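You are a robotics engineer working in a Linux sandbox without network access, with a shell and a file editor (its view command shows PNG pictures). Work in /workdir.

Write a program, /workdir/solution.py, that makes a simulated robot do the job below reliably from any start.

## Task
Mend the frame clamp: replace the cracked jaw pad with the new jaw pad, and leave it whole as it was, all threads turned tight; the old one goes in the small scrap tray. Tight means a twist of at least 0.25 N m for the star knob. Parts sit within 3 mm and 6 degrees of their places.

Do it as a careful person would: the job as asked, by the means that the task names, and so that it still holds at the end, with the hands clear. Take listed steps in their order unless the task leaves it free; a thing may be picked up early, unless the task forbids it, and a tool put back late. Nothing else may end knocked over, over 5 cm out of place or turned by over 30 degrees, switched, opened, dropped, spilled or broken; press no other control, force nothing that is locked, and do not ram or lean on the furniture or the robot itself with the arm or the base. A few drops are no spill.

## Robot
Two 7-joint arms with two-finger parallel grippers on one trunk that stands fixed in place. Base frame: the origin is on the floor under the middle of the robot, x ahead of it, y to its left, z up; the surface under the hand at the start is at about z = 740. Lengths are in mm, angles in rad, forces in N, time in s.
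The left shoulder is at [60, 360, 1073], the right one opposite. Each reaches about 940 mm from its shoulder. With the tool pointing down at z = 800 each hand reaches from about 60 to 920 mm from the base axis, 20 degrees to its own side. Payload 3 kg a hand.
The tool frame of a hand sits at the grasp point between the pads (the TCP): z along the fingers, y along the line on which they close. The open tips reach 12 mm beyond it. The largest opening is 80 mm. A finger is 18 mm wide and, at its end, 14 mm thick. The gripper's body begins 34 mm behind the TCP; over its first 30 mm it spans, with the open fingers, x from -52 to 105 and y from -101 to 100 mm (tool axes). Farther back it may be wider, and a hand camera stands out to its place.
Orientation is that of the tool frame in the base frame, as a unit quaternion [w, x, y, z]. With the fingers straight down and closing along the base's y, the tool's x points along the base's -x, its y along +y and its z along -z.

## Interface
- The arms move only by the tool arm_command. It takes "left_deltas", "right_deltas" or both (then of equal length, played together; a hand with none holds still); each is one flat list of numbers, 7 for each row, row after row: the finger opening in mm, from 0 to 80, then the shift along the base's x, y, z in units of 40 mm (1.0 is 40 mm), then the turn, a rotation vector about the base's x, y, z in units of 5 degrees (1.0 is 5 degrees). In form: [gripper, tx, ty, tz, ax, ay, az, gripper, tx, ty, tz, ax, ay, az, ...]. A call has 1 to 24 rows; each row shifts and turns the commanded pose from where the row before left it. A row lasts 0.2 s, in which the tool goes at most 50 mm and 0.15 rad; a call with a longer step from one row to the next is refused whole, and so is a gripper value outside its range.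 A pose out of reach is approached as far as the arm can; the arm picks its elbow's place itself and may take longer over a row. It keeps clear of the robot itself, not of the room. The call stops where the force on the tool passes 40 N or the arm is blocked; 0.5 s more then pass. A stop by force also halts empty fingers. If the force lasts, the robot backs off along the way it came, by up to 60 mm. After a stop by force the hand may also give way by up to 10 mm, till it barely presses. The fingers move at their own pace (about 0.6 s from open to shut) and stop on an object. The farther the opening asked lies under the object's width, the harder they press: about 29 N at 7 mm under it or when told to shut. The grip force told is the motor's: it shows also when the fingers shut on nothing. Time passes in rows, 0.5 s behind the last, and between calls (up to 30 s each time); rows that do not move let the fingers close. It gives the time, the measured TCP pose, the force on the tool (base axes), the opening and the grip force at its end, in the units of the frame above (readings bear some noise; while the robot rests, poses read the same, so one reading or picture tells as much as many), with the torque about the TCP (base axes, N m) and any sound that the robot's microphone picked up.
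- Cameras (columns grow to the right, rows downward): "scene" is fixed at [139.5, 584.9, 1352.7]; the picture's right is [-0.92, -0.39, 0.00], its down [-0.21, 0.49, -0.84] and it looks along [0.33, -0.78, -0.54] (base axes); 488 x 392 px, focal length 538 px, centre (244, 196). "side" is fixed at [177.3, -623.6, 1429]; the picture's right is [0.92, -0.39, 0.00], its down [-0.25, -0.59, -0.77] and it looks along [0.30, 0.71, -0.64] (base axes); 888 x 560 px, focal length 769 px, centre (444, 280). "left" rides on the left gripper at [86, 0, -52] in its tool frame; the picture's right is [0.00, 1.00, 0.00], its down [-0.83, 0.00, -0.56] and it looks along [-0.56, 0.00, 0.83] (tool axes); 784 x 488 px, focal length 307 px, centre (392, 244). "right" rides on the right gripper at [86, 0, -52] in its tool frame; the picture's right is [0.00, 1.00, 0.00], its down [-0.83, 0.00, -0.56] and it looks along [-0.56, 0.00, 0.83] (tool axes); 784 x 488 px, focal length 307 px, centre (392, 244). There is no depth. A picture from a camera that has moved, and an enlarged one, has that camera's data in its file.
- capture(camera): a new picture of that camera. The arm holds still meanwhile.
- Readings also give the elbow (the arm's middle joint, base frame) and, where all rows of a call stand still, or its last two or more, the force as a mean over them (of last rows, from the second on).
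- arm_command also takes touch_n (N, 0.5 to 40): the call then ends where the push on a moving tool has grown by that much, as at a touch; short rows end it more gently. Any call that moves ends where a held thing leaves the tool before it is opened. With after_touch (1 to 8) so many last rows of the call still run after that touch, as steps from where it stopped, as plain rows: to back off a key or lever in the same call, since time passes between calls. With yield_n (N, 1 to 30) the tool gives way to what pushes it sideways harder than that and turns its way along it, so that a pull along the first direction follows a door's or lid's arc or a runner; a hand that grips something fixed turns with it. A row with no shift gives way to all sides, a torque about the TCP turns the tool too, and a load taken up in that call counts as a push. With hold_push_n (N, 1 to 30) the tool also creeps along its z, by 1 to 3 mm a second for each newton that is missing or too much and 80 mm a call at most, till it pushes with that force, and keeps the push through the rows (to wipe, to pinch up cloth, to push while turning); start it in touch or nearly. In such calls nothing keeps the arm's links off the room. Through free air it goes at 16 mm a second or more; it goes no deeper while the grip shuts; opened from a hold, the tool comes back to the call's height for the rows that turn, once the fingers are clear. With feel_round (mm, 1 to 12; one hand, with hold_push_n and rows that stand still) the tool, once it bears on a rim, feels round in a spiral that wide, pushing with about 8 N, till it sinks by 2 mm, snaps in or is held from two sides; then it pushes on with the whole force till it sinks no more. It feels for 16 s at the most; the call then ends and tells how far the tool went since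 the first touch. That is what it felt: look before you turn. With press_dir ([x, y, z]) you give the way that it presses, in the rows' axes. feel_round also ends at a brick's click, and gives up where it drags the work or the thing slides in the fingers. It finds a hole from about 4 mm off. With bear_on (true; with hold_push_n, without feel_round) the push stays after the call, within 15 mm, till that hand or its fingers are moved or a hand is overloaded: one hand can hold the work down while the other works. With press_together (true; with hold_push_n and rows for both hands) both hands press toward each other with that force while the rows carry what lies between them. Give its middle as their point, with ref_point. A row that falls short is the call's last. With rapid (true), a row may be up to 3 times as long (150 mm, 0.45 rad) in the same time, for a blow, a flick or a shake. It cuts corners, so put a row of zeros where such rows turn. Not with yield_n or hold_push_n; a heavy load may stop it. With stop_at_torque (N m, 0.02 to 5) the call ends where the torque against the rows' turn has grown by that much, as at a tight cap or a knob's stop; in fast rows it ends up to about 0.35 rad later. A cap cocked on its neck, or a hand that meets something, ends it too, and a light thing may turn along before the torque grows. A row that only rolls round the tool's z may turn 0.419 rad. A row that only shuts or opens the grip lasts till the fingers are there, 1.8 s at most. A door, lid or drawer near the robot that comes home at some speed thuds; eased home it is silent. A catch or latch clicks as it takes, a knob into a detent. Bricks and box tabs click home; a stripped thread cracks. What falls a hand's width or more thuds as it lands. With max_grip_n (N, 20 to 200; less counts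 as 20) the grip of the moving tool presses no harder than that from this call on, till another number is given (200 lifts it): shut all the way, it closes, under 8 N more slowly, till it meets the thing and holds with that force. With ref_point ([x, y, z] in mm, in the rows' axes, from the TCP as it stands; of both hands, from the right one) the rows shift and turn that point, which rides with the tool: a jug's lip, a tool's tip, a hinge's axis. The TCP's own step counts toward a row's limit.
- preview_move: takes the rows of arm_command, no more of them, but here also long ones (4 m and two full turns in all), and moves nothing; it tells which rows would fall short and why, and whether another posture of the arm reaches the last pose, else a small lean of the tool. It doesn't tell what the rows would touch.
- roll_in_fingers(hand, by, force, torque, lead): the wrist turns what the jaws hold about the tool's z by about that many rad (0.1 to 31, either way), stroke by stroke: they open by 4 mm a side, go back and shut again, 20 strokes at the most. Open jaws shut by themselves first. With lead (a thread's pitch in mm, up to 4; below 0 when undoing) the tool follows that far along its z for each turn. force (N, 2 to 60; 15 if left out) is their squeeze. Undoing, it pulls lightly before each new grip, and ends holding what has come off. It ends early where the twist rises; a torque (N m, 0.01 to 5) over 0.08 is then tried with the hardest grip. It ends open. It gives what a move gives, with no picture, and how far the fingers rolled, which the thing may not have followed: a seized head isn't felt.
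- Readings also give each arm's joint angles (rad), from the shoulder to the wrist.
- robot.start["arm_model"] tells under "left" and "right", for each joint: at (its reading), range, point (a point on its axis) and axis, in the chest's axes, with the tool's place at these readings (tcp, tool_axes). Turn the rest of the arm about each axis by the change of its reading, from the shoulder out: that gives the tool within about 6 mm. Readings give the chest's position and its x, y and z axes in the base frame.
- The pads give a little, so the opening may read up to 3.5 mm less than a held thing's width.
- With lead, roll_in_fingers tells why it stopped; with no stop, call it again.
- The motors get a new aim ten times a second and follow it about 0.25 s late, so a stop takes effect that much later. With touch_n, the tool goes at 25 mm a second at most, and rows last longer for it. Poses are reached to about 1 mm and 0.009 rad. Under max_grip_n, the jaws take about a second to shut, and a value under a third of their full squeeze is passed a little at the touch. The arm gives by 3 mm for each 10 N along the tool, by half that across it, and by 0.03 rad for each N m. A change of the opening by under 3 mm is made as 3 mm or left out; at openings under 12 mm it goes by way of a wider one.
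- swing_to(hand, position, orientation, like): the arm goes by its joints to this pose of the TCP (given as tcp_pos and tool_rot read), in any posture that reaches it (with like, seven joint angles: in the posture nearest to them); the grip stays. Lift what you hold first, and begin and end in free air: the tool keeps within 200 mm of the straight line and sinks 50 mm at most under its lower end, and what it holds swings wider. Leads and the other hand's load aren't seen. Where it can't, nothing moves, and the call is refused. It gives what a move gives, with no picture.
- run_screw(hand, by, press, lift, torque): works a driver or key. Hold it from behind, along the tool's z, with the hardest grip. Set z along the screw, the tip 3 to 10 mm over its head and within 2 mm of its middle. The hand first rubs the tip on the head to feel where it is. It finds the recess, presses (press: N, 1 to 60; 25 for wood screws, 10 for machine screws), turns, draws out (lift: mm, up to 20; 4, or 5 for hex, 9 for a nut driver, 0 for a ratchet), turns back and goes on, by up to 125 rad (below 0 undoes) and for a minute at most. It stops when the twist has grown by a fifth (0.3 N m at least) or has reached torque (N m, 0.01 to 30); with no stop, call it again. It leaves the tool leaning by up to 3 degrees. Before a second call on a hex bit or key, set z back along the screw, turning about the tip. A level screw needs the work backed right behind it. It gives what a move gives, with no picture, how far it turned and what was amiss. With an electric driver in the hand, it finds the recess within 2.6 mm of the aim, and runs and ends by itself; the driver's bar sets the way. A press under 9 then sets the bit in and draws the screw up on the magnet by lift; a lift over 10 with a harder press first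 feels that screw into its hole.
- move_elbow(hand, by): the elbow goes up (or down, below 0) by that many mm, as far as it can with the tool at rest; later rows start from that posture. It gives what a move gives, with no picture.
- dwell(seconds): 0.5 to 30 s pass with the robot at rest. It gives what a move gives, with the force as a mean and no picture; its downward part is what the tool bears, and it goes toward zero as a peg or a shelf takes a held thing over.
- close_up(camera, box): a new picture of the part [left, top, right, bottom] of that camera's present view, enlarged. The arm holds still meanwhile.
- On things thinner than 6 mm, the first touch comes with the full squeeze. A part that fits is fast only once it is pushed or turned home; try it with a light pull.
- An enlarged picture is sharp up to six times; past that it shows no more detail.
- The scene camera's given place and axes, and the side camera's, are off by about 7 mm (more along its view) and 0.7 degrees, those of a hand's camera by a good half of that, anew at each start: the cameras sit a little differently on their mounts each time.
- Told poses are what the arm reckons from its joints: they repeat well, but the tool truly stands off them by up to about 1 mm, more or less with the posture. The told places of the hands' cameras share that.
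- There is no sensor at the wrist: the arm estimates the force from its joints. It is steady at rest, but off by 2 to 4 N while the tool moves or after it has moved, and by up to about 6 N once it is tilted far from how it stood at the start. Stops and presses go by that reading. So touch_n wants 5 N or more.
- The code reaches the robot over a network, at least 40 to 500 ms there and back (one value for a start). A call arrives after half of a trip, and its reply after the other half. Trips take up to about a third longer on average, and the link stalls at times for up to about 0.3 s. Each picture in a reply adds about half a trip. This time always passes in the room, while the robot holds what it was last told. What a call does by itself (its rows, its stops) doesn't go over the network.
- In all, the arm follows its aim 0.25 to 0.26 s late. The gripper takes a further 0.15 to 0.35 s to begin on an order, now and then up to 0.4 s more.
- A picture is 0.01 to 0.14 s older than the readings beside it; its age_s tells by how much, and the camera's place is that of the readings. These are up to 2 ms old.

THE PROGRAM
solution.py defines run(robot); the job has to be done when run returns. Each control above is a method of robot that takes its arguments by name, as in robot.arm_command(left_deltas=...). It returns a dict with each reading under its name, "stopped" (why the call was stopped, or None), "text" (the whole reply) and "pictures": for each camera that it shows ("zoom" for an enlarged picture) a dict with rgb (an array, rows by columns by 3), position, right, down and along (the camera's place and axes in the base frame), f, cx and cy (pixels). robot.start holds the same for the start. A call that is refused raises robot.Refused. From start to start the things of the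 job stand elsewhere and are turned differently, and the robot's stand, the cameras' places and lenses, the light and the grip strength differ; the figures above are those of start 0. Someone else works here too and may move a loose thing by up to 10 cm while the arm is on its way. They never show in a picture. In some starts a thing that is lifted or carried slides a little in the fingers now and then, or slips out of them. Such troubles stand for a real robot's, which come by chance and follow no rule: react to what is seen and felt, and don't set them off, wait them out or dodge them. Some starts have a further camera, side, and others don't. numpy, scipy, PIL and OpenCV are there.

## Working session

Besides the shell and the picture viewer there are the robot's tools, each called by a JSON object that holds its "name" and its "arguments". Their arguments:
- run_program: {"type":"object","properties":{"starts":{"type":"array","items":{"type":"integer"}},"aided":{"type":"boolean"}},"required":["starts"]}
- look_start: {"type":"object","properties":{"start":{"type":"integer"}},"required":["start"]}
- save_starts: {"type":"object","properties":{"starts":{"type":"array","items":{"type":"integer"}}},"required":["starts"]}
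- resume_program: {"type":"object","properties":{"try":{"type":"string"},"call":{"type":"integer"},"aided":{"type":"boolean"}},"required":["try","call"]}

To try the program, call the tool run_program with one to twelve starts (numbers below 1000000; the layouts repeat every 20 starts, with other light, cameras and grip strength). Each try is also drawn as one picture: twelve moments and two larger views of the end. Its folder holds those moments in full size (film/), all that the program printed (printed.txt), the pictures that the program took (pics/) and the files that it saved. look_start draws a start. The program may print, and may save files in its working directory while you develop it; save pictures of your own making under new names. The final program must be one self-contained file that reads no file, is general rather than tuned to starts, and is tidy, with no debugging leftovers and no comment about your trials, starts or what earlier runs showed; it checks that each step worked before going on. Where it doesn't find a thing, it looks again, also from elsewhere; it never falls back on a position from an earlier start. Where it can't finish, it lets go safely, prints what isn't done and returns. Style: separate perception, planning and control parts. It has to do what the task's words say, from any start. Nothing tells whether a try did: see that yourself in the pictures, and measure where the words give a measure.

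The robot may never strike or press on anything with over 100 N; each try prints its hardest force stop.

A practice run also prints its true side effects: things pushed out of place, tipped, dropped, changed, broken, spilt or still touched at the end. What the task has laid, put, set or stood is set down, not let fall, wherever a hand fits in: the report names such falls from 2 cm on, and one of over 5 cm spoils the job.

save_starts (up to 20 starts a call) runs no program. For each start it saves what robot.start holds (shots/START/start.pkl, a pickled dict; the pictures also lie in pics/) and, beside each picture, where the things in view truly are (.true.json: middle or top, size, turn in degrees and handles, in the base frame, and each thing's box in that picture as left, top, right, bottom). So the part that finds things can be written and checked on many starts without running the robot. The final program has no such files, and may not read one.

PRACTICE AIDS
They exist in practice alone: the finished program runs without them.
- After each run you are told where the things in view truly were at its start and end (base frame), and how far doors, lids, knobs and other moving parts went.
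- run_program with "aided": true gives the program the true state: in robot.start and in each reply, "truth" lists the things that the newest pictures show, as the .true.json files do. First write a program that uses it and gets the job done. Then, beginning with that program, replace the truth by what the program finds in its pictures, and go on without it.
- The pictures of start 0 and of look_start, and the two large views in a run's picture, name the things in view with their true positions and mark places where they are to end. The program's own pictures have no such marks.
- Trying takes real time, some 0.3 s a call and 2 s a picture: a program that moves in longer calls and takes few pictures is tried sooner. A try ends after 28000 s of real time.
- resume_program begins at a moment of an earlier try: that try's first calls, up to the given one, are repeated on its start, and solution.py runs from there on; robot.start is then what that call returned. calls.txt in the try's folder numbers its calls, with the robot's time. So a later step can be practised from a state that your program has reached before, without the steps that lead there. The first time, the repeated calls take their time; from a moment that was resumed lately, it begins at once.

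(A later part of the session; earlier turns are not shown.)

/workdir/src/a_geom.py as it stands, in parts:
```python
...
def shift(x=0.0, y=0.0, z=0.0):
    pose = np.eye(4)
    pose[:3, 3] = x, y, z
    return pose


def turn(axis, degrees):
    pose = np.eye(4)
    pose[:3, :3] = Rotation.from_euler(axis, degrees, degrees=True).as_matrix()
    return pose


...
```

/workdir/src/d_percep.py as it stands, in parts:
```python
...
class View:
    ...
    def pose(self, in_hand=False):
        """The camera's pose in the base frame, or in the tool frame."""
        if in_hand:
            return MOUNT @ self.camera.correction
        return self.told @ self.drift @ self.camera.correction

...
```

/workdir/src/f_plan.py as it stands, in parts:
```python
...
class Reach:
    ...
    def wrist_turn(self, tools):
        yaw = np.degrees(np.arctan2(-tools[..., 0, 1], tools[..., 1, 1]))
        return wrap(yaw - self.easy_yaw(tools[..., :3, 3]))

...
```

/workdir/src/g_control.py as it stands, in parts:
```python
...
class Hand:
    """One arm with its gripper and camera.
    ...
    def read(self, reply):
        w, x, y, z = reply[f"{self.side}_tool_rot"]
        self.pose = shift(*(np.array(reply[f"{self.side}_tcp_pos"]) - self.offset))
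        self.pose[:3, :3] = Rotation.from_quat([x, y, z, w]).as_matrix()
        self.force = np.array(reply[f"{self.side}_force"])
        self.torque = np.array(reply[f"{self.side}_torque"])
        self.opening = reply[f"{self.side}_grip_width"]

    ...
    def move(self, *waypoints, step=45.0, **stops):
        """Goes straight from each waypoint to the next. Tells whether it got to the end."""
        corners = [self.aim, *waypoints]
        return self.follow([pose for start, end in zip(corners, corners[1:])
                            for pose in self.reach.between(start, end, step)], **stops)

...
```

```bash
cd /workdir; tail -n 12 runs/008_start0/printed.txt | cut -c1-600; cat > solution.py <<'E'
import numpy as np
def run(robot):
    s=robot.start
    def yaw(r):
        w,x,y,z=r['left_tool_rot']; return np.degrees(2*np.arctan2(-x,y))
    def kn():
        r=robot.close_up(camera='left',box=[300,200,480,320]); return [(t['name'][:9],t['yaw']) for t in r['truth'] if 'knob' in t['name'] or 'lower' in t['name']]
    for i,d in enumerate([-4]*20):
        r=robot.arm_command(left_deltas=[30,0,0,0,0,0,d/5]+[30,0,0,0,0,0,0]*3)
        print(d,round(yaw(r),1),r['left_torque'][2],r['left_grip_width'],r['left_gripper_force'],kn() if i%2==0 else '', r['stopped'] or '', [l for l in r['text'].split('\n') if 'sound' in l or 'hear' in l])
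E
```

```text
[491, 20, 880] [ 0.2 -0.2 -0.1]
[491, 20, 880] [-0.1  0.8  0. ]
[491, 20.3, 880] [ 0.2 -0.3  0. ]
[491, 20.3, 880] [ 0.2 -0.3 -0.1]
[491, 20.3, 880] [-0.1  0.6  0.1]
[490, 20, 860] [-0.5 -0.2  0.8]
[490, 20, 860] [-0.2 -0.4 -0.9]
[490, 20, 860] [0.9 0.  0.5]
[490.8  20.  860.5]
[490.8  20.  860.5]
[490.8  20.  860.5]
[490.8  20.  860.5]
```

{"name": "resume_program", "arguments": {"try": "012_start10", "call": 253, "aided": true}}

```text
start 10: the program ran to its end; ended at 421 s after 30 calls; force stops 0; side effects: clamp knob is still touched; picture: runs/018_start10/film.png
truly, at the start (base frame, mm): new jaw pad middle [567.0, -7.0, 764.0], turned -36.0 degrees; clamp upper jaw middle [640.0, 33.0, 810.0], turned -90.0 degrees; thrust washer middle [640.0, 19.0, 822.0], turned -90.0 degrees; star knob middle [639.0, 19.0, 839.0], turned -90.0 degrees; cracked jaw pad middle [640.0, 70.0, 784.0], turned -90.0 degrees; clamp scrap top [670.0, -185.0, 753.0], turned -90.0 degrees; small scrap tray middle [670.0, -185.0, 763.0], turned -90.0 degrees; frame clamp kit board middle [595.0, 20.0, 751.0], turned -90.0 degrees; clamp lower jaw middle [640.0, -3.0, 792.0], turned -90.0 degrees; folded green t-shirt middle [824.0, -494.0, 769.0], turned -89.0 degrees
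truly, at the end (base frame, mm): new jaw pad middle [650.0, 70.0, 790.0], turned -90.0 degrees; clamp upper jaw middle [657.0, 33.0, 815.0], turned -90.0 degrees; thrust washer middle [660.0, 19.0, 826.0], turned -95.0 degrees; star knob middle [664.0, 19.0, 843.0], turned -16.0 degrees; cracked jaw pad middle [668.0, -180.0, 768.0], turned -45.0 degrees; clamp scrap top [671.0, -185.0, 753.0], turned -90.0 degrees; clamp lower jaw middle [652.0, -2.0, 798.0], turned -90.0 degrees; frame clamp kit board middle [596.0, 20.0, 751.0], turned -90.0 degrees; small scrap tray middle [671.0, -185.0, 763.0], turned -90.0 degrees; frame clamp leaflet middle [932.0, 24.0, 873.0], turned -89.0 degrees
-4 -97.0 0.36 45.6 26.7 [('star knob', 11.0), ('clamp low', -91.0)]  []
-4 -100.9 0.35 45.6 26.5   []
-4 -104.7 0.5 45.6 25.8 [('star knob', 3.0), ('clamp low', -91.0)]  []
-4 -108.7 0.52 45.6 26.4   []
-4 -112.3 0.75 45.8 26.2 [('star knob', -4.0), ('clamp low', -91.0)]  []
-4 -116.2 0.76 45.9 26.8   []
-4 -120.3 0.79 46.6 27.1 [('star knob', -8.0), ('clamp low', -91.0)]  []
-4 -124.4 0.75 47.0 27.3   []
-4 -128.6 0.79 47.5 26.9 [('star knob', -9.0), ('clamp low', -91.0)]  []
-4 -134.1 -0.02 46.1 27.2   []
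-4 -137.5 0.03 44.7 24.0 [('star knob', -8.0), ('clamp low', -90.0)]  []
-4 -141.6 0.05 42.4 26.1   []
-4 -144.5 0.74 42.6 26.9 [('star knob', -10.0), ('clamp low', -90.0)]  []
-4 -148.2 0.93 42.7 27.6   []
-4 -152.2 0.94 43.4 26.6 [('star knob', -13.0), ('clamp low', -90.0)]  []
-4 -156.2 0.96 44.0 26.7   []
-4 -160.3 0.84 44.4 26.9 [('star knob', -15.0), ('clamp low', -90.0)]  []
-4 -164.7 0.53 44.1 26.8   []
-4 -168.6 0.68 43.8 26.2 [('star knob', -15.0), ('clamp low', -90.0)]  []
-4 -173.9 -0.14 30.0 0.0  stopped in row 3 (left hand): the held thing left the tool; the commanded pose is now the measured one []
```

```bash
cd /workdir; cat > solution.py <<'E'
import numpy as np
def run(robot):
    s=robot.start
    def yaw(r):
        w,x,y,z=r['left_tool_rot']; return np.degrees(2*np.arctan2(-x,y))
    def kn():
        r=robot.close_up(camera='left',box=[300,200,480,320]); return [(t['name'][:9],t['yaw']) for t in r['truth'] if 'knob' in t['name'] or 'lower' in t['name']]
    r=robot.arm_command(left_deltas=[60,0,0,0,0,0,0])
    for d in [3,3,-3,-3,-3,-3,3,3]:
        r=robot.arm_command(left_deltas=[60,0,0,0,0,0,d/5]+[60,0,0,0,0,0,0]*2)
        print(d,round(yaw(r),1),r['left_torque'][2], robot.dwell(seconds=1.0)['left_torque'][2], robot.dwell(seconds=3.0)['left_torque'][2])
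    for i in range(2):
        r=robot.roll_in_fingers(hand='left',by=1.0,torque=0.45,lead=1.25,force=30)
        print(r['time_s'],round(yaw(r),1),r['left_torque'],kn(),r['stopped'],[l for l in r['text'].split('\n') if not l.startswith(('left_','right_','chest','truth'))])
E
```

```text
(no output)
```

{"name": "resume_program", "arguments": {"try": "012_start10", "call": 253, "aided": true}}

```text
start 10: the program ran to its end; ended at 469 s after 29 calls; force stops 0; side effects: none; picture: runs/019_start10/film.png
truly, at the start (base frame, mm): new jaw pad middle [567.0, -7.0, 764.0], turned -36.0 degrees; clamp upper jaw middle [640.0, 33.0, 810.0], turned -90.0 degrees; thrust washer middle [640.0, 19.0, 822.0], turned -90.0 degrees; star knob middle [639.0, 19.0, 839.0], turned -90.0 degrees; cracked jaw pad middle [640.0, 70.0, 784.0], turned -90.0 degrees; clamp scrap top [670.0, -185.0, 753.0], turned -90.0 degrees; small scrap tray middle [670.0, -185.0, 763.0], turned -90.0 degrees; frame clamp kit board middle [595.0, 20.0, 751.0], turned -90.0 degrees; clamp lower jaw middle [640.0, -3.0, 792.0], turned -90.0 degrees; folded green t-shirt middle [824.0, -494.0, 769.0], turned -89.0 degrees
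truly, at the end (base frame, mm): new jaw pad middle [641.0, 69.0, 784.0], turned -90.0 degrees; clamp upper jaw middle [640.0, 32.0, 810.0], turned -90.0 degrees; thrust washer middle [640.0, 18.0, 822.0], turned -94.0 degrees; star knob middle [640.0, 18.0, 839.0], turned -2.0 degrees; cracked jaw pad middle [668.0, -181.0, 768.0], turned -45.0 degrees; clamp scrap top [670.0, -185.0, 753.0], turned -90.0 degrees; clamp lower jaw middle [640.0, -3.0, 792.0], turned -90.0 degrees; frame clamp kit board middle [595.0, 20.0, 751.0], turned -90.0 degrees; small scrap tray middle [670.0, -185.0, 763.0], turned -90.0 degrees; frame clamp leaflet middle [932.0, 24.0, 873.0], turned -89.0 degrees
3 -90.6 -0.14 -0.16 -0.14
3 -87.7 -0.1 -0.1 -0.11
-3 -90.6 -0.12 -0.11 -0.11
-3 -93.9 -0.17 -0.16 -0.15
-3 -96.8 -0.03 -0.03 -0.03
-3 -99.9 -0.15 -0.16 -0.15
3 -97.0 -0.11 -0.1 -0.1
3 -94.0 -0.11 -0.11 -0.11
456.3 -104.7 [-0.11, -0.15, -0.19] [('star knob', 2.0), ('clamp low', -89.0)] the twist at the wrist rose to the torque asked for ['time_s: 456.3', 'fingers rolled: 0.017', 'strokes: 2', 'stopped: the twist at the wrist rose to the torque asked for']
468.6 -109.6 [-0.25, -0.02, -0.15] [('star knob', -2.0), ('clamp low', -90.0)] the twist at the wrist rose to the torque asked for ['time_s: 468.6', 'fingers rolled: 0.017', 'strokes: 2', 'stopped: the twist at the wrist rose to the torque asked for']
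```

```bash
cd /workdir; cat src/a_geom.py src/b_models.py; python3 - <<'E'
def sub(f,a,b,c=1):
    s=open(f).read(); assert a in s,(f,a); open(f,'w').write(s.replace(a,b,c))
sub('src/f_plan.py','''        yaw = np.degrees(np.arctan2(-tools[..., 0, 1], tools[..., 1, 1]))
''','''        yaw = np.degrees(np.arctan2(-tools[..., 1, 0] - tools[..., 0, 1], tools[..., 1, 1] - tools[..., 0, 0]))
''')
E
cat src/[a-z]_*.py > solution.py; cat >> solution.py <<'E'
def run(robot):
    class R:
        start=robot.start
        def __getattr__(s,k):
            def g(**kw):
                r=getattr(robot,k)(**kw); R.last=r; return r
            return g
    hs=[Hand(R(),s) for s in ('left','right')]
    def rep(h):
        r=R.last; print(h.side,np.round(h.pose[:3,3]),round(float(h.reach.wrist_turn(h.pose))),r[h.side+'_joint angles'],r[h.side+'_elbow'],r[h.side+'_force'],r['stopped'],[l[-18:] for l in r['text'].split('\n') if 'allow' in l])
    for h in hs:
        h.go(shift(400,500*h.reach.sign,HIGH)@DOWN); rep(h)
    for h in hs:
        s=h.reach.sign
        for tw,y in ((-60,200),(-60,30)):
            h.move(shift(400,y*s,960)@turn('x',-90*s)@turn('z',tw*s)@DOWN); rep(h)
    robot.capture(camera='scene')
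    for h in hs:
        s=h.reach.sign
        for tw in (0,40,-120,-170,-60):
            h.move(shift(400,30*s,960)@turn('x',-90*s)@turn('z',tw*s)@DOWN); rep(h)
    for h in hs:
        s=h.reach.sign
        h.move(shift(400,200*s,960)@turn('x',-90*s)@turn('z',-60*s)@DOWN,shift(400,500*h.reach.sign,HIGH)@DOWN); rep(h)
E
```

```text
"""Mend the frame clamp: swap the cracked jaw pad for the new one.

Parts of this file: geometry, models, perception, planning, control, the job.
Lengths are in mm and angles in degrees; a pose is a 4 x 4 matrix.
"""
import itertools
from collections import namedtuple
from functools import cached_property

import cv2
import numpy as np
from scipy.spatial.transform import Rotation


# ============================================================== geometry

def shift(x=0.0, y=0.0, z=0.0):
    pose = np.eye(4)
    pose[:3, 3] = x, y, z
    return pose


def turn(axis, degrees):
    pose = np.eye(4)
    pose[:3, :3] = Rotation.from_euler(axis, degrees, degrees=True).as_matrix()
    return pose


def nudge(step):
    """The pose of a shift (mm) and a rotation vector (rad)."""
    pose = shift(*step[:3])
    pose[:3, :3] = Rotation.from_rotvec(step[3:]).as_matrix()
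    return pose


def about(point, motion):
    """The same motion, made about a point."""
    return shift(*point) @ motion @ shift(*-np.asarray(point, float))


def inverse(pose):
    return np.linalg.inv(pose)


def apply(pose, points):
    return np.asarray(points, float) @ pose[:3, :3].T + pose[:3, 3]


def rotation_vector(matrix):
    return Rotation.from_matrix(matrix[:3, :3]).as_rotvec()


def unit(vectors):
    return vectors / np.maximum(np.linalg.norm(vectors, axis=-1, keepdims=True), 1e-9)


def dot(a, b):
    return np.sum(a * b, axis=-1)


def wrap(angle, period=360.0):
    return (angle + period / 2) % period - period / 2


def heading(pose, axis=0):
    return float(np.degrees(np.arctan2(pose[1, axis], pose[0, axis])))


def angle_between(a, b):
    return float(np.degrees(np.arccos(np.clip(dot(unit(a), unit(b)), -1, 1))))


def lean(pose):
    """How far the z axis of a pose is from straight up."""
    return angle_between(pose[:3, 2], np.array([0.0, 0.0, 1.0]))


def twist_between(a, b):
    """The angle of the turn that takes one pose to another."""
    return float(np.degrees(np.linalg.norm(rotation_vector(inverse(a) @ b))))


def lattice(*axes):
    return np.array(list(itertools.product(*axes)), float)


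def at_height(pose, z):
    return shift(z=z - pose[2, 3]) @ pose


def gap_xy(a, b):
    return float(np.linalg.norm(a[:2, 3] - b[:2, 3]))


def meeting_point(origins, directions):
    """The point nearest to some lines."""
    across = np.eye(3) - directions[:, :, None] * directions[:, None, :]
    return np.linalg.solve(across.sum(0), np.einsum("nij,nj->i", across, origins))


# ================================================================ models

class Shape:
    """A surface as triangles, and points along its edges.

    A row of `edges` holds the point, the edge's direction, the normals of the
    two faces that meet there, the length it stands for, the radius by which the
    edge is rounded, and whether it shows also where it is no outline.
    """

    SPACING = 1.5

    def __init__(self, triangles, edges):
        self.triangles = np.asarray(triangles, float).reshape(-1, 3, 3)
        self.edges = np.asarray(edges, float).reshape(-1, 15)
        self.points = self.edges[:, :3]
        self.middle = (self.points.min(0) + self.points.max(0)) / 2

    def __add__(self, other):
        return Shape(np.concatenate([self.triangles, other.triangles]),
                     np.concatenate([self.edges, other.edges]))

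    def placed(self, pose):
        edges = self.edges.copy()
        edges[:, :3] = apply(pose, edges[:, :3])
        for column in (3, 6, 9):
            edges[:, column:column + 3] = edges[:, column:column + 3] @ pose[:3, :3].T
        return Shape(apply(pose, self.triangles), edges)

    def without_edges(self, where):
        return Shape(self.triangles, self.edges[~where(*self.edges[:, :3].T)])

    @classmethod
    def edge_rows(cls, a, b, normal_a, normal_b, radius, sharp):
        length = np.linalg.norm(b - a)
        if length < 1e-6:
            return []
        count = int(np.ceil(length / cls.SPACING))
        return [[*(a + (b - a) * (i + 0.5) / count), *((b - a) / length),
                 *normal_a, *normal_b, length / count, radius, sharp] for i in range(count)]


def loft(rings, radius=0.0, caps=True, sharp_from=35.0):
    """A solid through closed rings that run anticlockwise and follow each other along z."""
    rings = np.asarray(rings, float)
    ahead = np.roll(rings, -1, axis=1)
    normals = unit(np.cross(ahead[1:] - rings[:-1], rings[1:] - ahead[:-1]))
    triangles = [np.stack([rings[:-1], ahead[:-1], ahead[1:]], 2).reshape(-1, 3, 3),
                 np.stack([rings[:-1], ahead[1:], rings[1:]], 2).reshape(-1, 3, 3)]
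    if caps:
        middles = np.broadcast_to(rings.mean(1, keepdims=True), rings.shape)
        triangles += [np.stack([middles[0], ahead[0], rings[0]], 1),
                      np.stack([middles[-1], rings[-1], ahead[-1]], 1)]
        up = np.broadcast_to([0.0, 0.0, 1.0], normals[:1].shape)
        bands = np.concatenate([-up, normals, up])
    else:
        bands = np.concatenate([normals[-1:], normals])
    edges = []

    def add(a, b, normal_a, normal_b):
        sharp = dot(normal_a, normal_b) < np.cos(np.radians(sharp_from))
        edges.extend(Shape.edge_rows(a, b, normal_a, normal_b, radius * sharp, sharp))

    for i, k in np.ndindex(len(bands) - 1, rings.shape[1]):
        add(rings[i, k], ahead[i, k], bands[i, k], bands[i + 1, k])
    for i, k in np.ndindex(normals.shape[:2]):
        add(rings[i, k], rings[i + 1, k], normals[i, k - 1], normals[i, k])
    return Shape(np.concatenate(triangles), edges)


def marking(points, normal, closed=False):
    """A line that lies on a face with this normal."""
    points, normal = np.asarray(points, float), unit(np.asarray(normal, float))
    ends = np.roll(points, -1, axis=0) if closed else points[1:]
    return Shape([], [row for a, b in zip(points, ends)
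                      for row in Shape.edge_rows(a, b, normal, normal, 0.0, True)])


def ring(radius, z, x=0.0, count=40):
    angle = np.linspace(0, 2 * np.pi, count, endpoint=False)
    return np.stack([x + radius * np.cos(angle), radius * np.sin(angle), np.full(count, z)], 1)


def turned(profile, x=0.0, count=40, **options):
    return loft([ring(radius, z, x, count) for radius, z in profile], **options)


def oblong(x0, x1, y0, y1, z, corner=0.0):
    steps = np.linspace(0, 90, 7) if corner else [0]
    centres = [(x1 - corner, y1 - corner), (x0 + corner, y1 - corner),
               (x0 + corner, y0 + corner), (x1 - corner, y0 + corner)]
    return [(x + corner * np.cos(a), y + corner * np.sin(a), z)
            for i, (x, y) in enumerate(centres) for a in np.radians(90 * i + np.array(steps))]


def block(x0, x1, y0, y1, z0, z1, radius=0.0, corner=0.0):
    return loft([oblong(x0, x1, y0, y1, z, corner) for z in (z0, z1)], radius)


def joined(shapes):
    return sum(shapes[1:], shapes[0])
```

{"name": "run_program", "arguments": {"starts": [0], "aided": true}}

```text
start 0: the program ran to its end; ended at 39 s after 20 calls; force stops 0; side effects: none; picture: runs/020_start0/film.png
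truly, at the start (base frame, mm): new jaw pad middle [386.0, 81.0, 764.0], turned -54.0 degrees; clamp upper jaw middle [490.0, -17.0, 810.0], turned -90.0 degrees; thrust washer middle [490.0, -31.0, 822.0], turned -90.0 degrees; star knob middle [489.0, -31.0, 839.0], turned -90.0 degrees; cracked jaw pad middle [490.0, 20.0, 784.0], turned -90.0 degrees; clamp scrap top [520.0, -235.0, 753.0], turned -90.0 degrees; small scrap tray middle [520.0, -235.0, 763.0], turned -90.0 degrees; clamp lower jaw middle [490.0, -53.0, 792.0], turned -90.0 degrees; frame clamp kit board middle [445.0, -30.0, 751.0], turned -90.0 degrees; frame clamp leaflet middle [777.0, -75.0, 873.0], turned -92.0 degrees; green crew t-shirt middle [644.0, 509.0, 797.0], its own corners (two of the hem, then the upper outer ends) [[553.0, 545.0, 746.0], [592.0, 515.0, 745.0], [537.0, 420.0, 754.0], [555.0, 480.0, 745.0]], the middle of its top edge [682.0, 504.0, 841.0], 11% lying open; folded green t-shirt middle [674.0, -544.0, 769.0], turned -89.0 degrees; folded green t-shirt middle [691.0, -539.0, 749.0], turned -91.0 degrees; shirt basket middle [640.0, 510.0, 762.0], turned 90.0 degrees
truly, at the end (base frame, mm): new jaw pad middle [386.0, 81.0, 764.0], turned -54.0 degrees; clamp upper jaw middle [490.0, -17.0, 810.0], turned -90.0 degrees; thrust washer middle [490.0, -31.0, 822.0], turned -90.0 degrees; star knob middle [489.0, -31.0, 839.0], turned -90.0 degrees; cracked jaw pad middle [490.0, 20.0, 784.0], turned -90.0 degrees; clamp scrap top [520.0, -235.0, 753.0], turned -90.0 degrees; clamp lower jaw middle [490.0, -53.0, 792.0], turned -90.0 degrees; frame clamp kit board middle [445.0, -30.0, 751.0], turned -90.0 degrees; small scrap tray middle [520.0, -235.0, 763.0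], turned -90.0 degrees; frame clamp leaflet middle [777.0, -75.0, 873.0], turned -92.0 degrees; green crew t-shirt middle [644.0, 509.0, 797.0], its own corners (two of the hem, then the upper outer ends) [[553.0, 545.0, 746.0], [592.0, 515.0, 745.0], [537.0, 420.0, 754.0], [555.0, 480.0, 745.0]], the middle of its top edge [682.0, 504.0, 841.0], 11% lying open; shirt basket middle [640.0, 510.0, 762.0], turned 90.0 degrees
 (forearm on something outside); the commanded pose is now the measured one ['f: [2.793, -4.189]']
left [404. 226. 970.] 10 [1.237, -1.182, -1.637, 2.899, 0.442, 0.539, -1.597] [41.1, 665.0, 1187.9] [-1.6, -1.1, -1.8] stopped in row 2 (left hand): the arm was blocked (forearm on something outside); the commanded pose is now the measured one ['f: [2.793, -4.189]']
left [403. 224. 972.] 11 [1.234, -1.183, -1.628, 2.904, 0.442, 0.538, -1.592] [40.0, 665.0, 1188.1] [-2.3, -1.1, -2.3] stopped in row 2 (left hand): the arm was blocked (forearm on something outside); the commanded pose is now the measured one ['f: [2.793, -4.189]']
left [402. 224. 972.] 11 [1.234, -1.185, -1.627, 2.908, 0.442, 0.534, -1.593] [40.0, 665.0, 1188.1] [-1.6, -0.4, -2.3] stopped in row 2 (left hand): the arm was blocked (forearm on something outside); the commanded pose is now the measured one ['f: [2.793, -4.189]']
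right [ 400. -484. 1084.] -21 [-0.119, -0.632, -0.236, 2.628, -0.08, 1.1, -0.328] [-63.0, -365.1, 1375.0] [0.6, 0.7, -0.1] stopped in row 2 (left hand): the arm was blocked (forearm on something outside); the commanded pose is now the measured one ['f: [3.491, -4.189]']
right [400. -30. 961.] -128 [0.428, 0.129, -0.047, 2.655, 1.93, 1.442, -0.534] [173.1, -313.2, 1376.0] [-1.7, 1.8, 0.5] None ['f: [2.618, -2.967]']
right [400. -30. 961.] 31 [0.606, 0.131, -0.222, 2.66, 1.953, 1.463, -3.325] [170.0, -306.2, 1376.2] [-1.6, 1.7, -0.6] None ['f: [5.411, -0.175]']
right [399. -30. 958.] 31 [1.669, 0.415, -1.255, 2.688, 2.126, 1.759, -3.197] [123.1, -202.1, 1352.0] [-2.4, 1.1, 1.0] stopped in row 1 (left hand): the arm was blocked (forearm on something outside); the commanded pose is now the measured one ['f: [5.236, -0.873]']
right [399. -30. 958.] 31 [1.676, 0.407, -1.26, 2.688, 2.117, 1.742, -3.19] [122.9, -205.0, 1353.0] [-2.0, 1.1, 0.7] stopped in row 2 (left hand): the arm was blocked (forearm on something outside); the commanded pose is now the measured one ['f: [5.236, -0.873]']
left [397. 217. 972.] 11 [1.241, -1.192, -1.63, 2.918, 0.442, 0.532, -1.595] [42.1, 666.0, 1185.1] [-1.6, 0.5, -0.2] stopped in row 2 (left hand): the arm was blocked; the commanded pose is now the measured one ['f: [2.793, -4.189]']
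right [399. -32. 958.] 30 [1.663, 0.396, -1.255, 2.688, 2.107, 1.737, -3.187] [124.9, -208.0, 1355.0] [-1.8, 1.4, -0.2] stopped in row 2 (left hand): the arm was blocked (forearm on something outside); the commanded pose is now the measured one ['f: [5.236, -1.047]']
```

```bash
cd /workdir; head -n 9 runs/020_start0/printed.txt | cut -c1-330
```

```text
left [ 399.  500. 1090.] 21 [-0.082, -0.604, -0.279, 2.58, -0.168, 1.152, -0.248] [-55.9, 373.0, 1378.3] [-0.6, -2.2, -0.7] None ['f: [4.189, -3.491]']
right [ 400. -500. 1090.] -22 [-0.148, -0.593, -0.22, 2.58, -0.131, 1.147, -0.279] [-52.0, -361.0, 1379.9] [0.5, 0.5, -1.4] None ['f: [3.491, -4.189]']
left [401. 225. 971.] 11 [1.232, -1.182, -1.639, 2.897, 0.442, 0.562, -1.592] [39.9, 665.1, 1187.9] [-2.7, -0.9, 0.0] stopped in row 14 (left hand): the arm was blocked; the commanded pose is now the measured one ['f: [2.793, -4.189]']
left [402. 226. 970.] 11 [1.236, -1.182, -1.641, 2.897, 0.442, 0.557, -1.592] [41.1, 665.0, 1187.9] [-2.8, -0.1, -0.1] stopped in row 2 (left hand): the arm was blocked (forearm on something outside); the commanded pose is now the measured one ['f: [2.793, -4.189]']
right [ 400. -492. 1086.] -21 [-0.133, -0.62, -0.229, 2.611, -0.106, 1.114, -0.309] [-58.9, -363.2, 1377.1] [-0.3, 1.7, -2.5] stopped in row 2 (left hand): the arm was blocked (forearm on something outside); the commanded pose is now the measured one ['f: [3.491, -4.189]']
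right [ 400. -486. 1084.] -21 [-0.122, -0.63, -0.232, 2.627, -0.091, 1.098, -0.325] [-63.0, -364.1, 1376.0] [0.5, 0.4, 0.2] stopped in row 2 (left hand): the arm was blocked (forearm on something outside); the commanded pose is now the measured one ['f: [3.491, -4.189]']
left [403. 226. 971.] 11 [1.236, -1.182, -1.639, 2.896, 0.443, 0.555, -1.588] [41.1, 665.0, 1187.9] [-2.2, -0.3, -0.7] stopped in row 2 (left hand): the arm was blocked (forearm on something outside); the commanded pose is now the measured one ['f: [2.793, -4.189]']
left [403. 226. 970.] 11 [1.236, -1.182, -1.641, 2.896, 0.443, 0.553, -1.588] [41.1, 665.0, 1187.9] [-2.1, -0.6, -1.3] stopped in row 2 (left hand): the arm was blocked (forearm on something outside); the commanded pose is now the measured one ['f: [2.793, -4.189]']
left [404. 226. 970.] 10 [1.237, -1.182, -1.637, 2.899, 0.442, 0.539, -1.597] [41.1, 665.0, 1187.9] [-1.6, -1.1, -1.8] stopped in row 2 (left hand): the arm was blocked (forearm on something outside); the commanded pose is now the measured one ['f: [2.793, -4.189]']
```

View /workdir/runs/020_start0/film.png

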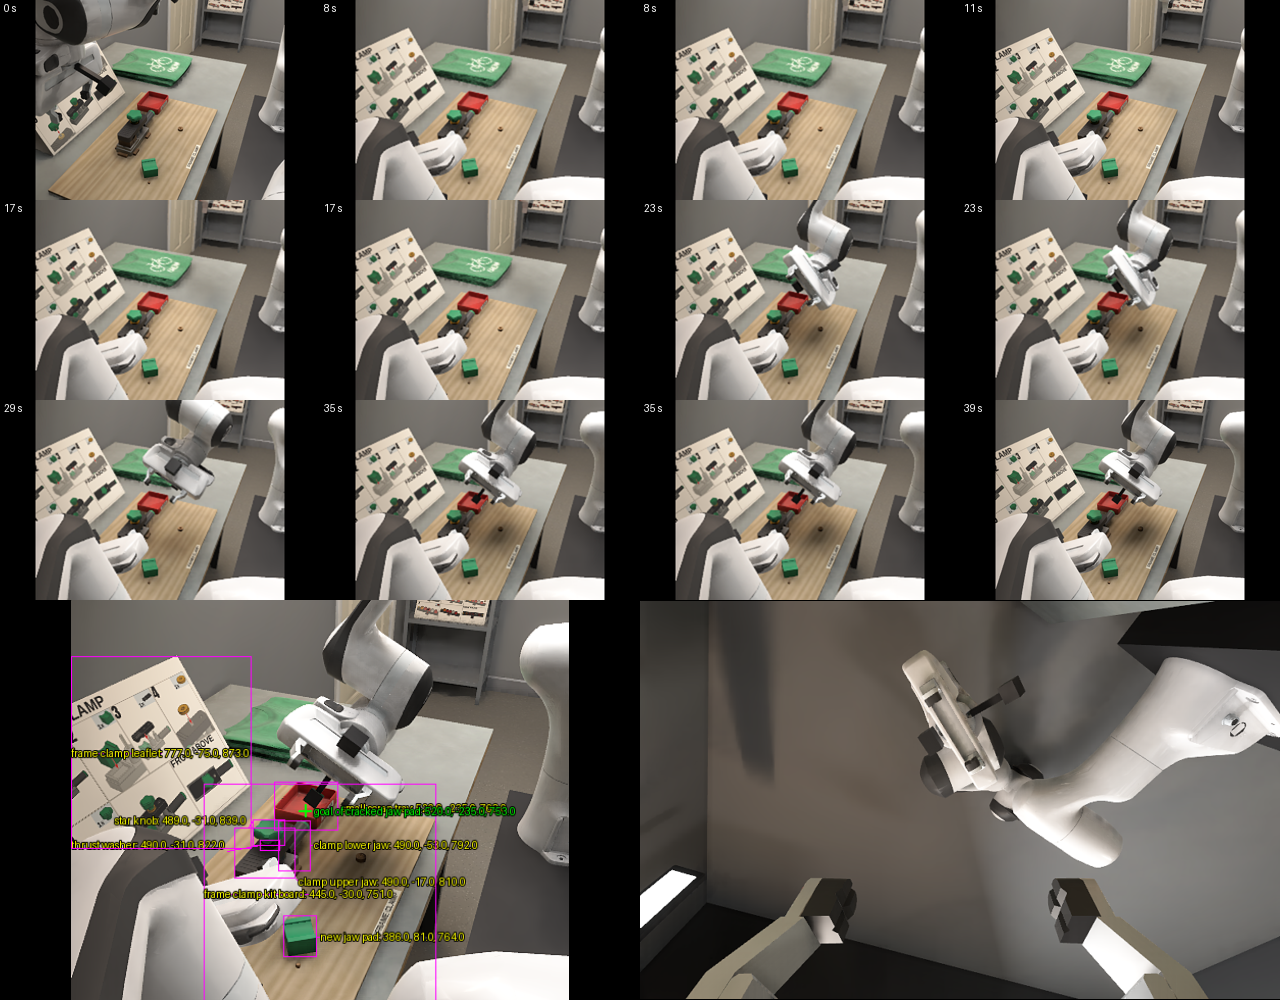

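```bash
cd /workdir; cat src/[a-z]_*.py > solution.py; cat >> solution.py <<'E'
def run(robot):
    class R:
        start=robot.start
        def __getattr__(s,k):
            def g(**kw):
                r=getattr(robot,k)(**kw); R.last=r; return r
            return g
    hs=[Hand(R(),s) for s in ('left','right')]
    def rep(h):
        r=R.last; print(h.side[0],np.round(h.pose[:3,3]),np.round(r[h.side+'_joint angles'],1),np.round(r[h.side+'_elbow']),r[h.side+'_force'],(r['stopped'] or '')[:60],[l[-15:] for l in r['text'].split('\n') if 'allow' in l])
    for h in hs:
        h.go(shift(400,500*h.reach.sign,HIGH)@DOWN)
    for h in hs:
        s=h.reach.sign
        P=lambda y,t,tw:shift(490,y*s,980)@turn('x',-t*s)@turn('z',tw*s)@DOWN
        for a in ((130,0,-20),(100,90,0),(0,90,0),(0,90,90),(0,90,-90),(130,90,0),(130,0,-20)):
            ok=h.move(P(*a)); rep(h)
            if not ok: return
        h.move(shift(400,500*s,HIGH)@DOWN)
E
```

```text
(no output)
```

{"name": "run_program", "arguments": {"starts": [0], "aided": true}}

```text
start 0: the program ran to its end; ended at 71 s after 20 calls; force stops 0; side effects: none; picture: runs/021_start0/film.png
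truly, at the start (base frame, mm): new jaw pad middle [386.0, 81.0, 764.0], turned -54.0 degrees; clamp upper jaw middle [490.0, -17.0, 810.0], turned -90.0 degrees; thrust washer middle [490.0, -31.0, 822.0], turned -90.0 degrees; star knob middle [489.0, -31.0, 839.0], turned -90.0 degrees; cracked jaw pad middle [490.0, 20.0, 784.0], turned -90.0 degrees; clamp scrap top [520.0, -235.0, 753.0], turned -90.0 degrees; small scrap tray middle [520.0, -235.0, 763.0], turned -90.0 degrees; clamp lower jaw middle [490.0, -53.0, 792.0], turned -90.0 degrees; frame clamp kit board middle [445.0, -30.0, 751.0], turned -90.0 degrees; frame clamp leaflet middle [777.0, -75.0, 873.0], turned -92.0 degrees; green crew t-shirt middle [644.0, 509.0, 797.0], its own corners (two of the hem, then the upper outer ends) [[553.0, 545.0, 746.0], [592.0, 515.0, 745.0], [537.0, 420.0, 754.0], [555.0, 480.0, 745.0]], the middle of its top edge [682.0, 504.0, 841.0], 11% lying open; folded green t-shirt middle [674.0, -544.0, 769.0], turned -89.0 degrees; folded green t-shirt middle [691.0, -539.0, 749.0], turned -91.0 degrees; shirt basket middle [640.0, 510.0, 762.0], turned 90.0 degrees
truly, at the end (base frame, mm): new jaw pad middle [386.0, 81.0, 764.0], turned -54.0 degrees; clamp upper jaw middle [490.0, -17.0, 810.0], turned -90.0 degrees; thrust washer middle [490.0, -31.0, 822.0], turned -90.0 degrees; star knob middle [489.0, -31.0, 839.0], turned -90.0 degrees; cracked jaw pad middle [490.0, 20.0, 784.0], turned -90.0 degrees; clamp scrap top [520.0, -235.0, 753.0], turned -90.0 degrees; green crew t-shirt middle [644.0, 509.0, 797.0], its own corners (two of the hem, then the upper outer ends) [[553.0, 545.0, 746.0], [592.0, 515.0, 745.0], [537.0, 420.0, 754.0], [555.0,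 480.0, 745.0]], the middle of its top edge [682.0, 504.0, 841.0], 11% lying open; shirt basket middle [640.0, 510.0, 762.0], turned 90.0 degrees; folded green t-shirt middle [674.0, -544.0, 769.0], turned -89.0 degrees; folded green t-shirt middle [691.0, -539.0, 749.0], turned -91.0 degrees; small scrap tray middle [520.0, -235.0, 763.0], turned -90.0 degrees
l [490. 130. 979.] [ 0.3 -0.1  0.2  2.4  0.   0.8  0.1] [ 117.  326. 1393.] [-2.0, 0.6, -0.4]  [' [3.665, -1.92]']
l [490. 100. 981.] [ 0.1  0.2 -0.   2.5  1.7  1.5 -1.1] [ 206.  340. 1365.] [-3.5, 0.1, 0.9]  ['[2.443, -3.142]']
l [490.   0. 980.] [ 0.3  0.3  0.1  2.4  1.9  1.4 -1.1] [ 215.  309. 1356.] [-2.3, -0.8, -0.8]  ['[2.443, -3.142]']
l [490.  -0. 981.] [0.2 0.3 0.2 2.4 1.9 1.4 0.5] [ 217.  312. 1355.] [-3.1, -2.7, -0.8]  ['[4.014, -1.571]']
l [490.   0. 981.] [-1.   1.7  1.4  2.5 -0.1  0.1 -1.7] [ 291.  583. 1015.] [-2.5, -1.0, 0.1]  ['[2.094, -4.712]']
l [490. 129. 980.] [-1.4  1.3  1.4  2.6  0.6  0.5 -0.7] [ 203.  646. 1141.] [-1.8, -1.8, 0.5]  ['[3.665, -3.142]']
l [490. 130. 980.] [-1.5  0.1  2.   2.4 -0.1  0.8  0.3] [ 134.  358. 1391.] [-2.0, -0.8, -0.1]  ['[4.538, -1.745]']
r [ 489. -129.  980.] [ 0.2 -0.1  0.3  2.4  0.   0.8  0.1] [ 115. -325. 1393.] [0.8, 0.1, 0.9]  [' [1.92, -3.665]']
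r [ 490. -100.  981.] [ 0.1  0.2  0.1  2.5  1.7  1.5 -1.1] [ 207. -344. 1364.] [-2.1, 0.8, -0.6]  ['[3.142, -2.443]']
r [490.   0. 980.] [ 0.2  0.3  0.2  2.4  1.9  1.4 -1.1] [ 217. -313. 1356.] [-2.0, 0.9, -0.4]  ['[3.142, -2.443]']
r [490.   0. 980.] [0.2 0.3 0.2 2.4 1.9 1.3 0.5] [ 217. -316. 1356.] [-2.3, 1.7, 0.4]  ['[1.571, -4.014]']
r [490.  -0. 981.] [-1.   1.7  1.4  2.5 -0.1  0.1 -1.7] [ 291. -583. 1015.] [-1.3, 2.2, -0.5]  ['[4.712, -2.094]']
r [ 490. -129.  980.] [-1.4  1.3  1.4  2.6  0.6  0.5 -0.7] [ 203. -646. 1140.] [-2.9, 2.4, -0.3]  ['[3.142, -3.665]']
r [ 490. -130.  980.] [-1.5  0.1  2.   2.4 -0.2  0.8  0.3] [ 134. -359. 1391.] [-0.8, 1.3, 0.0]  ['[1.745, -4.538]']
```

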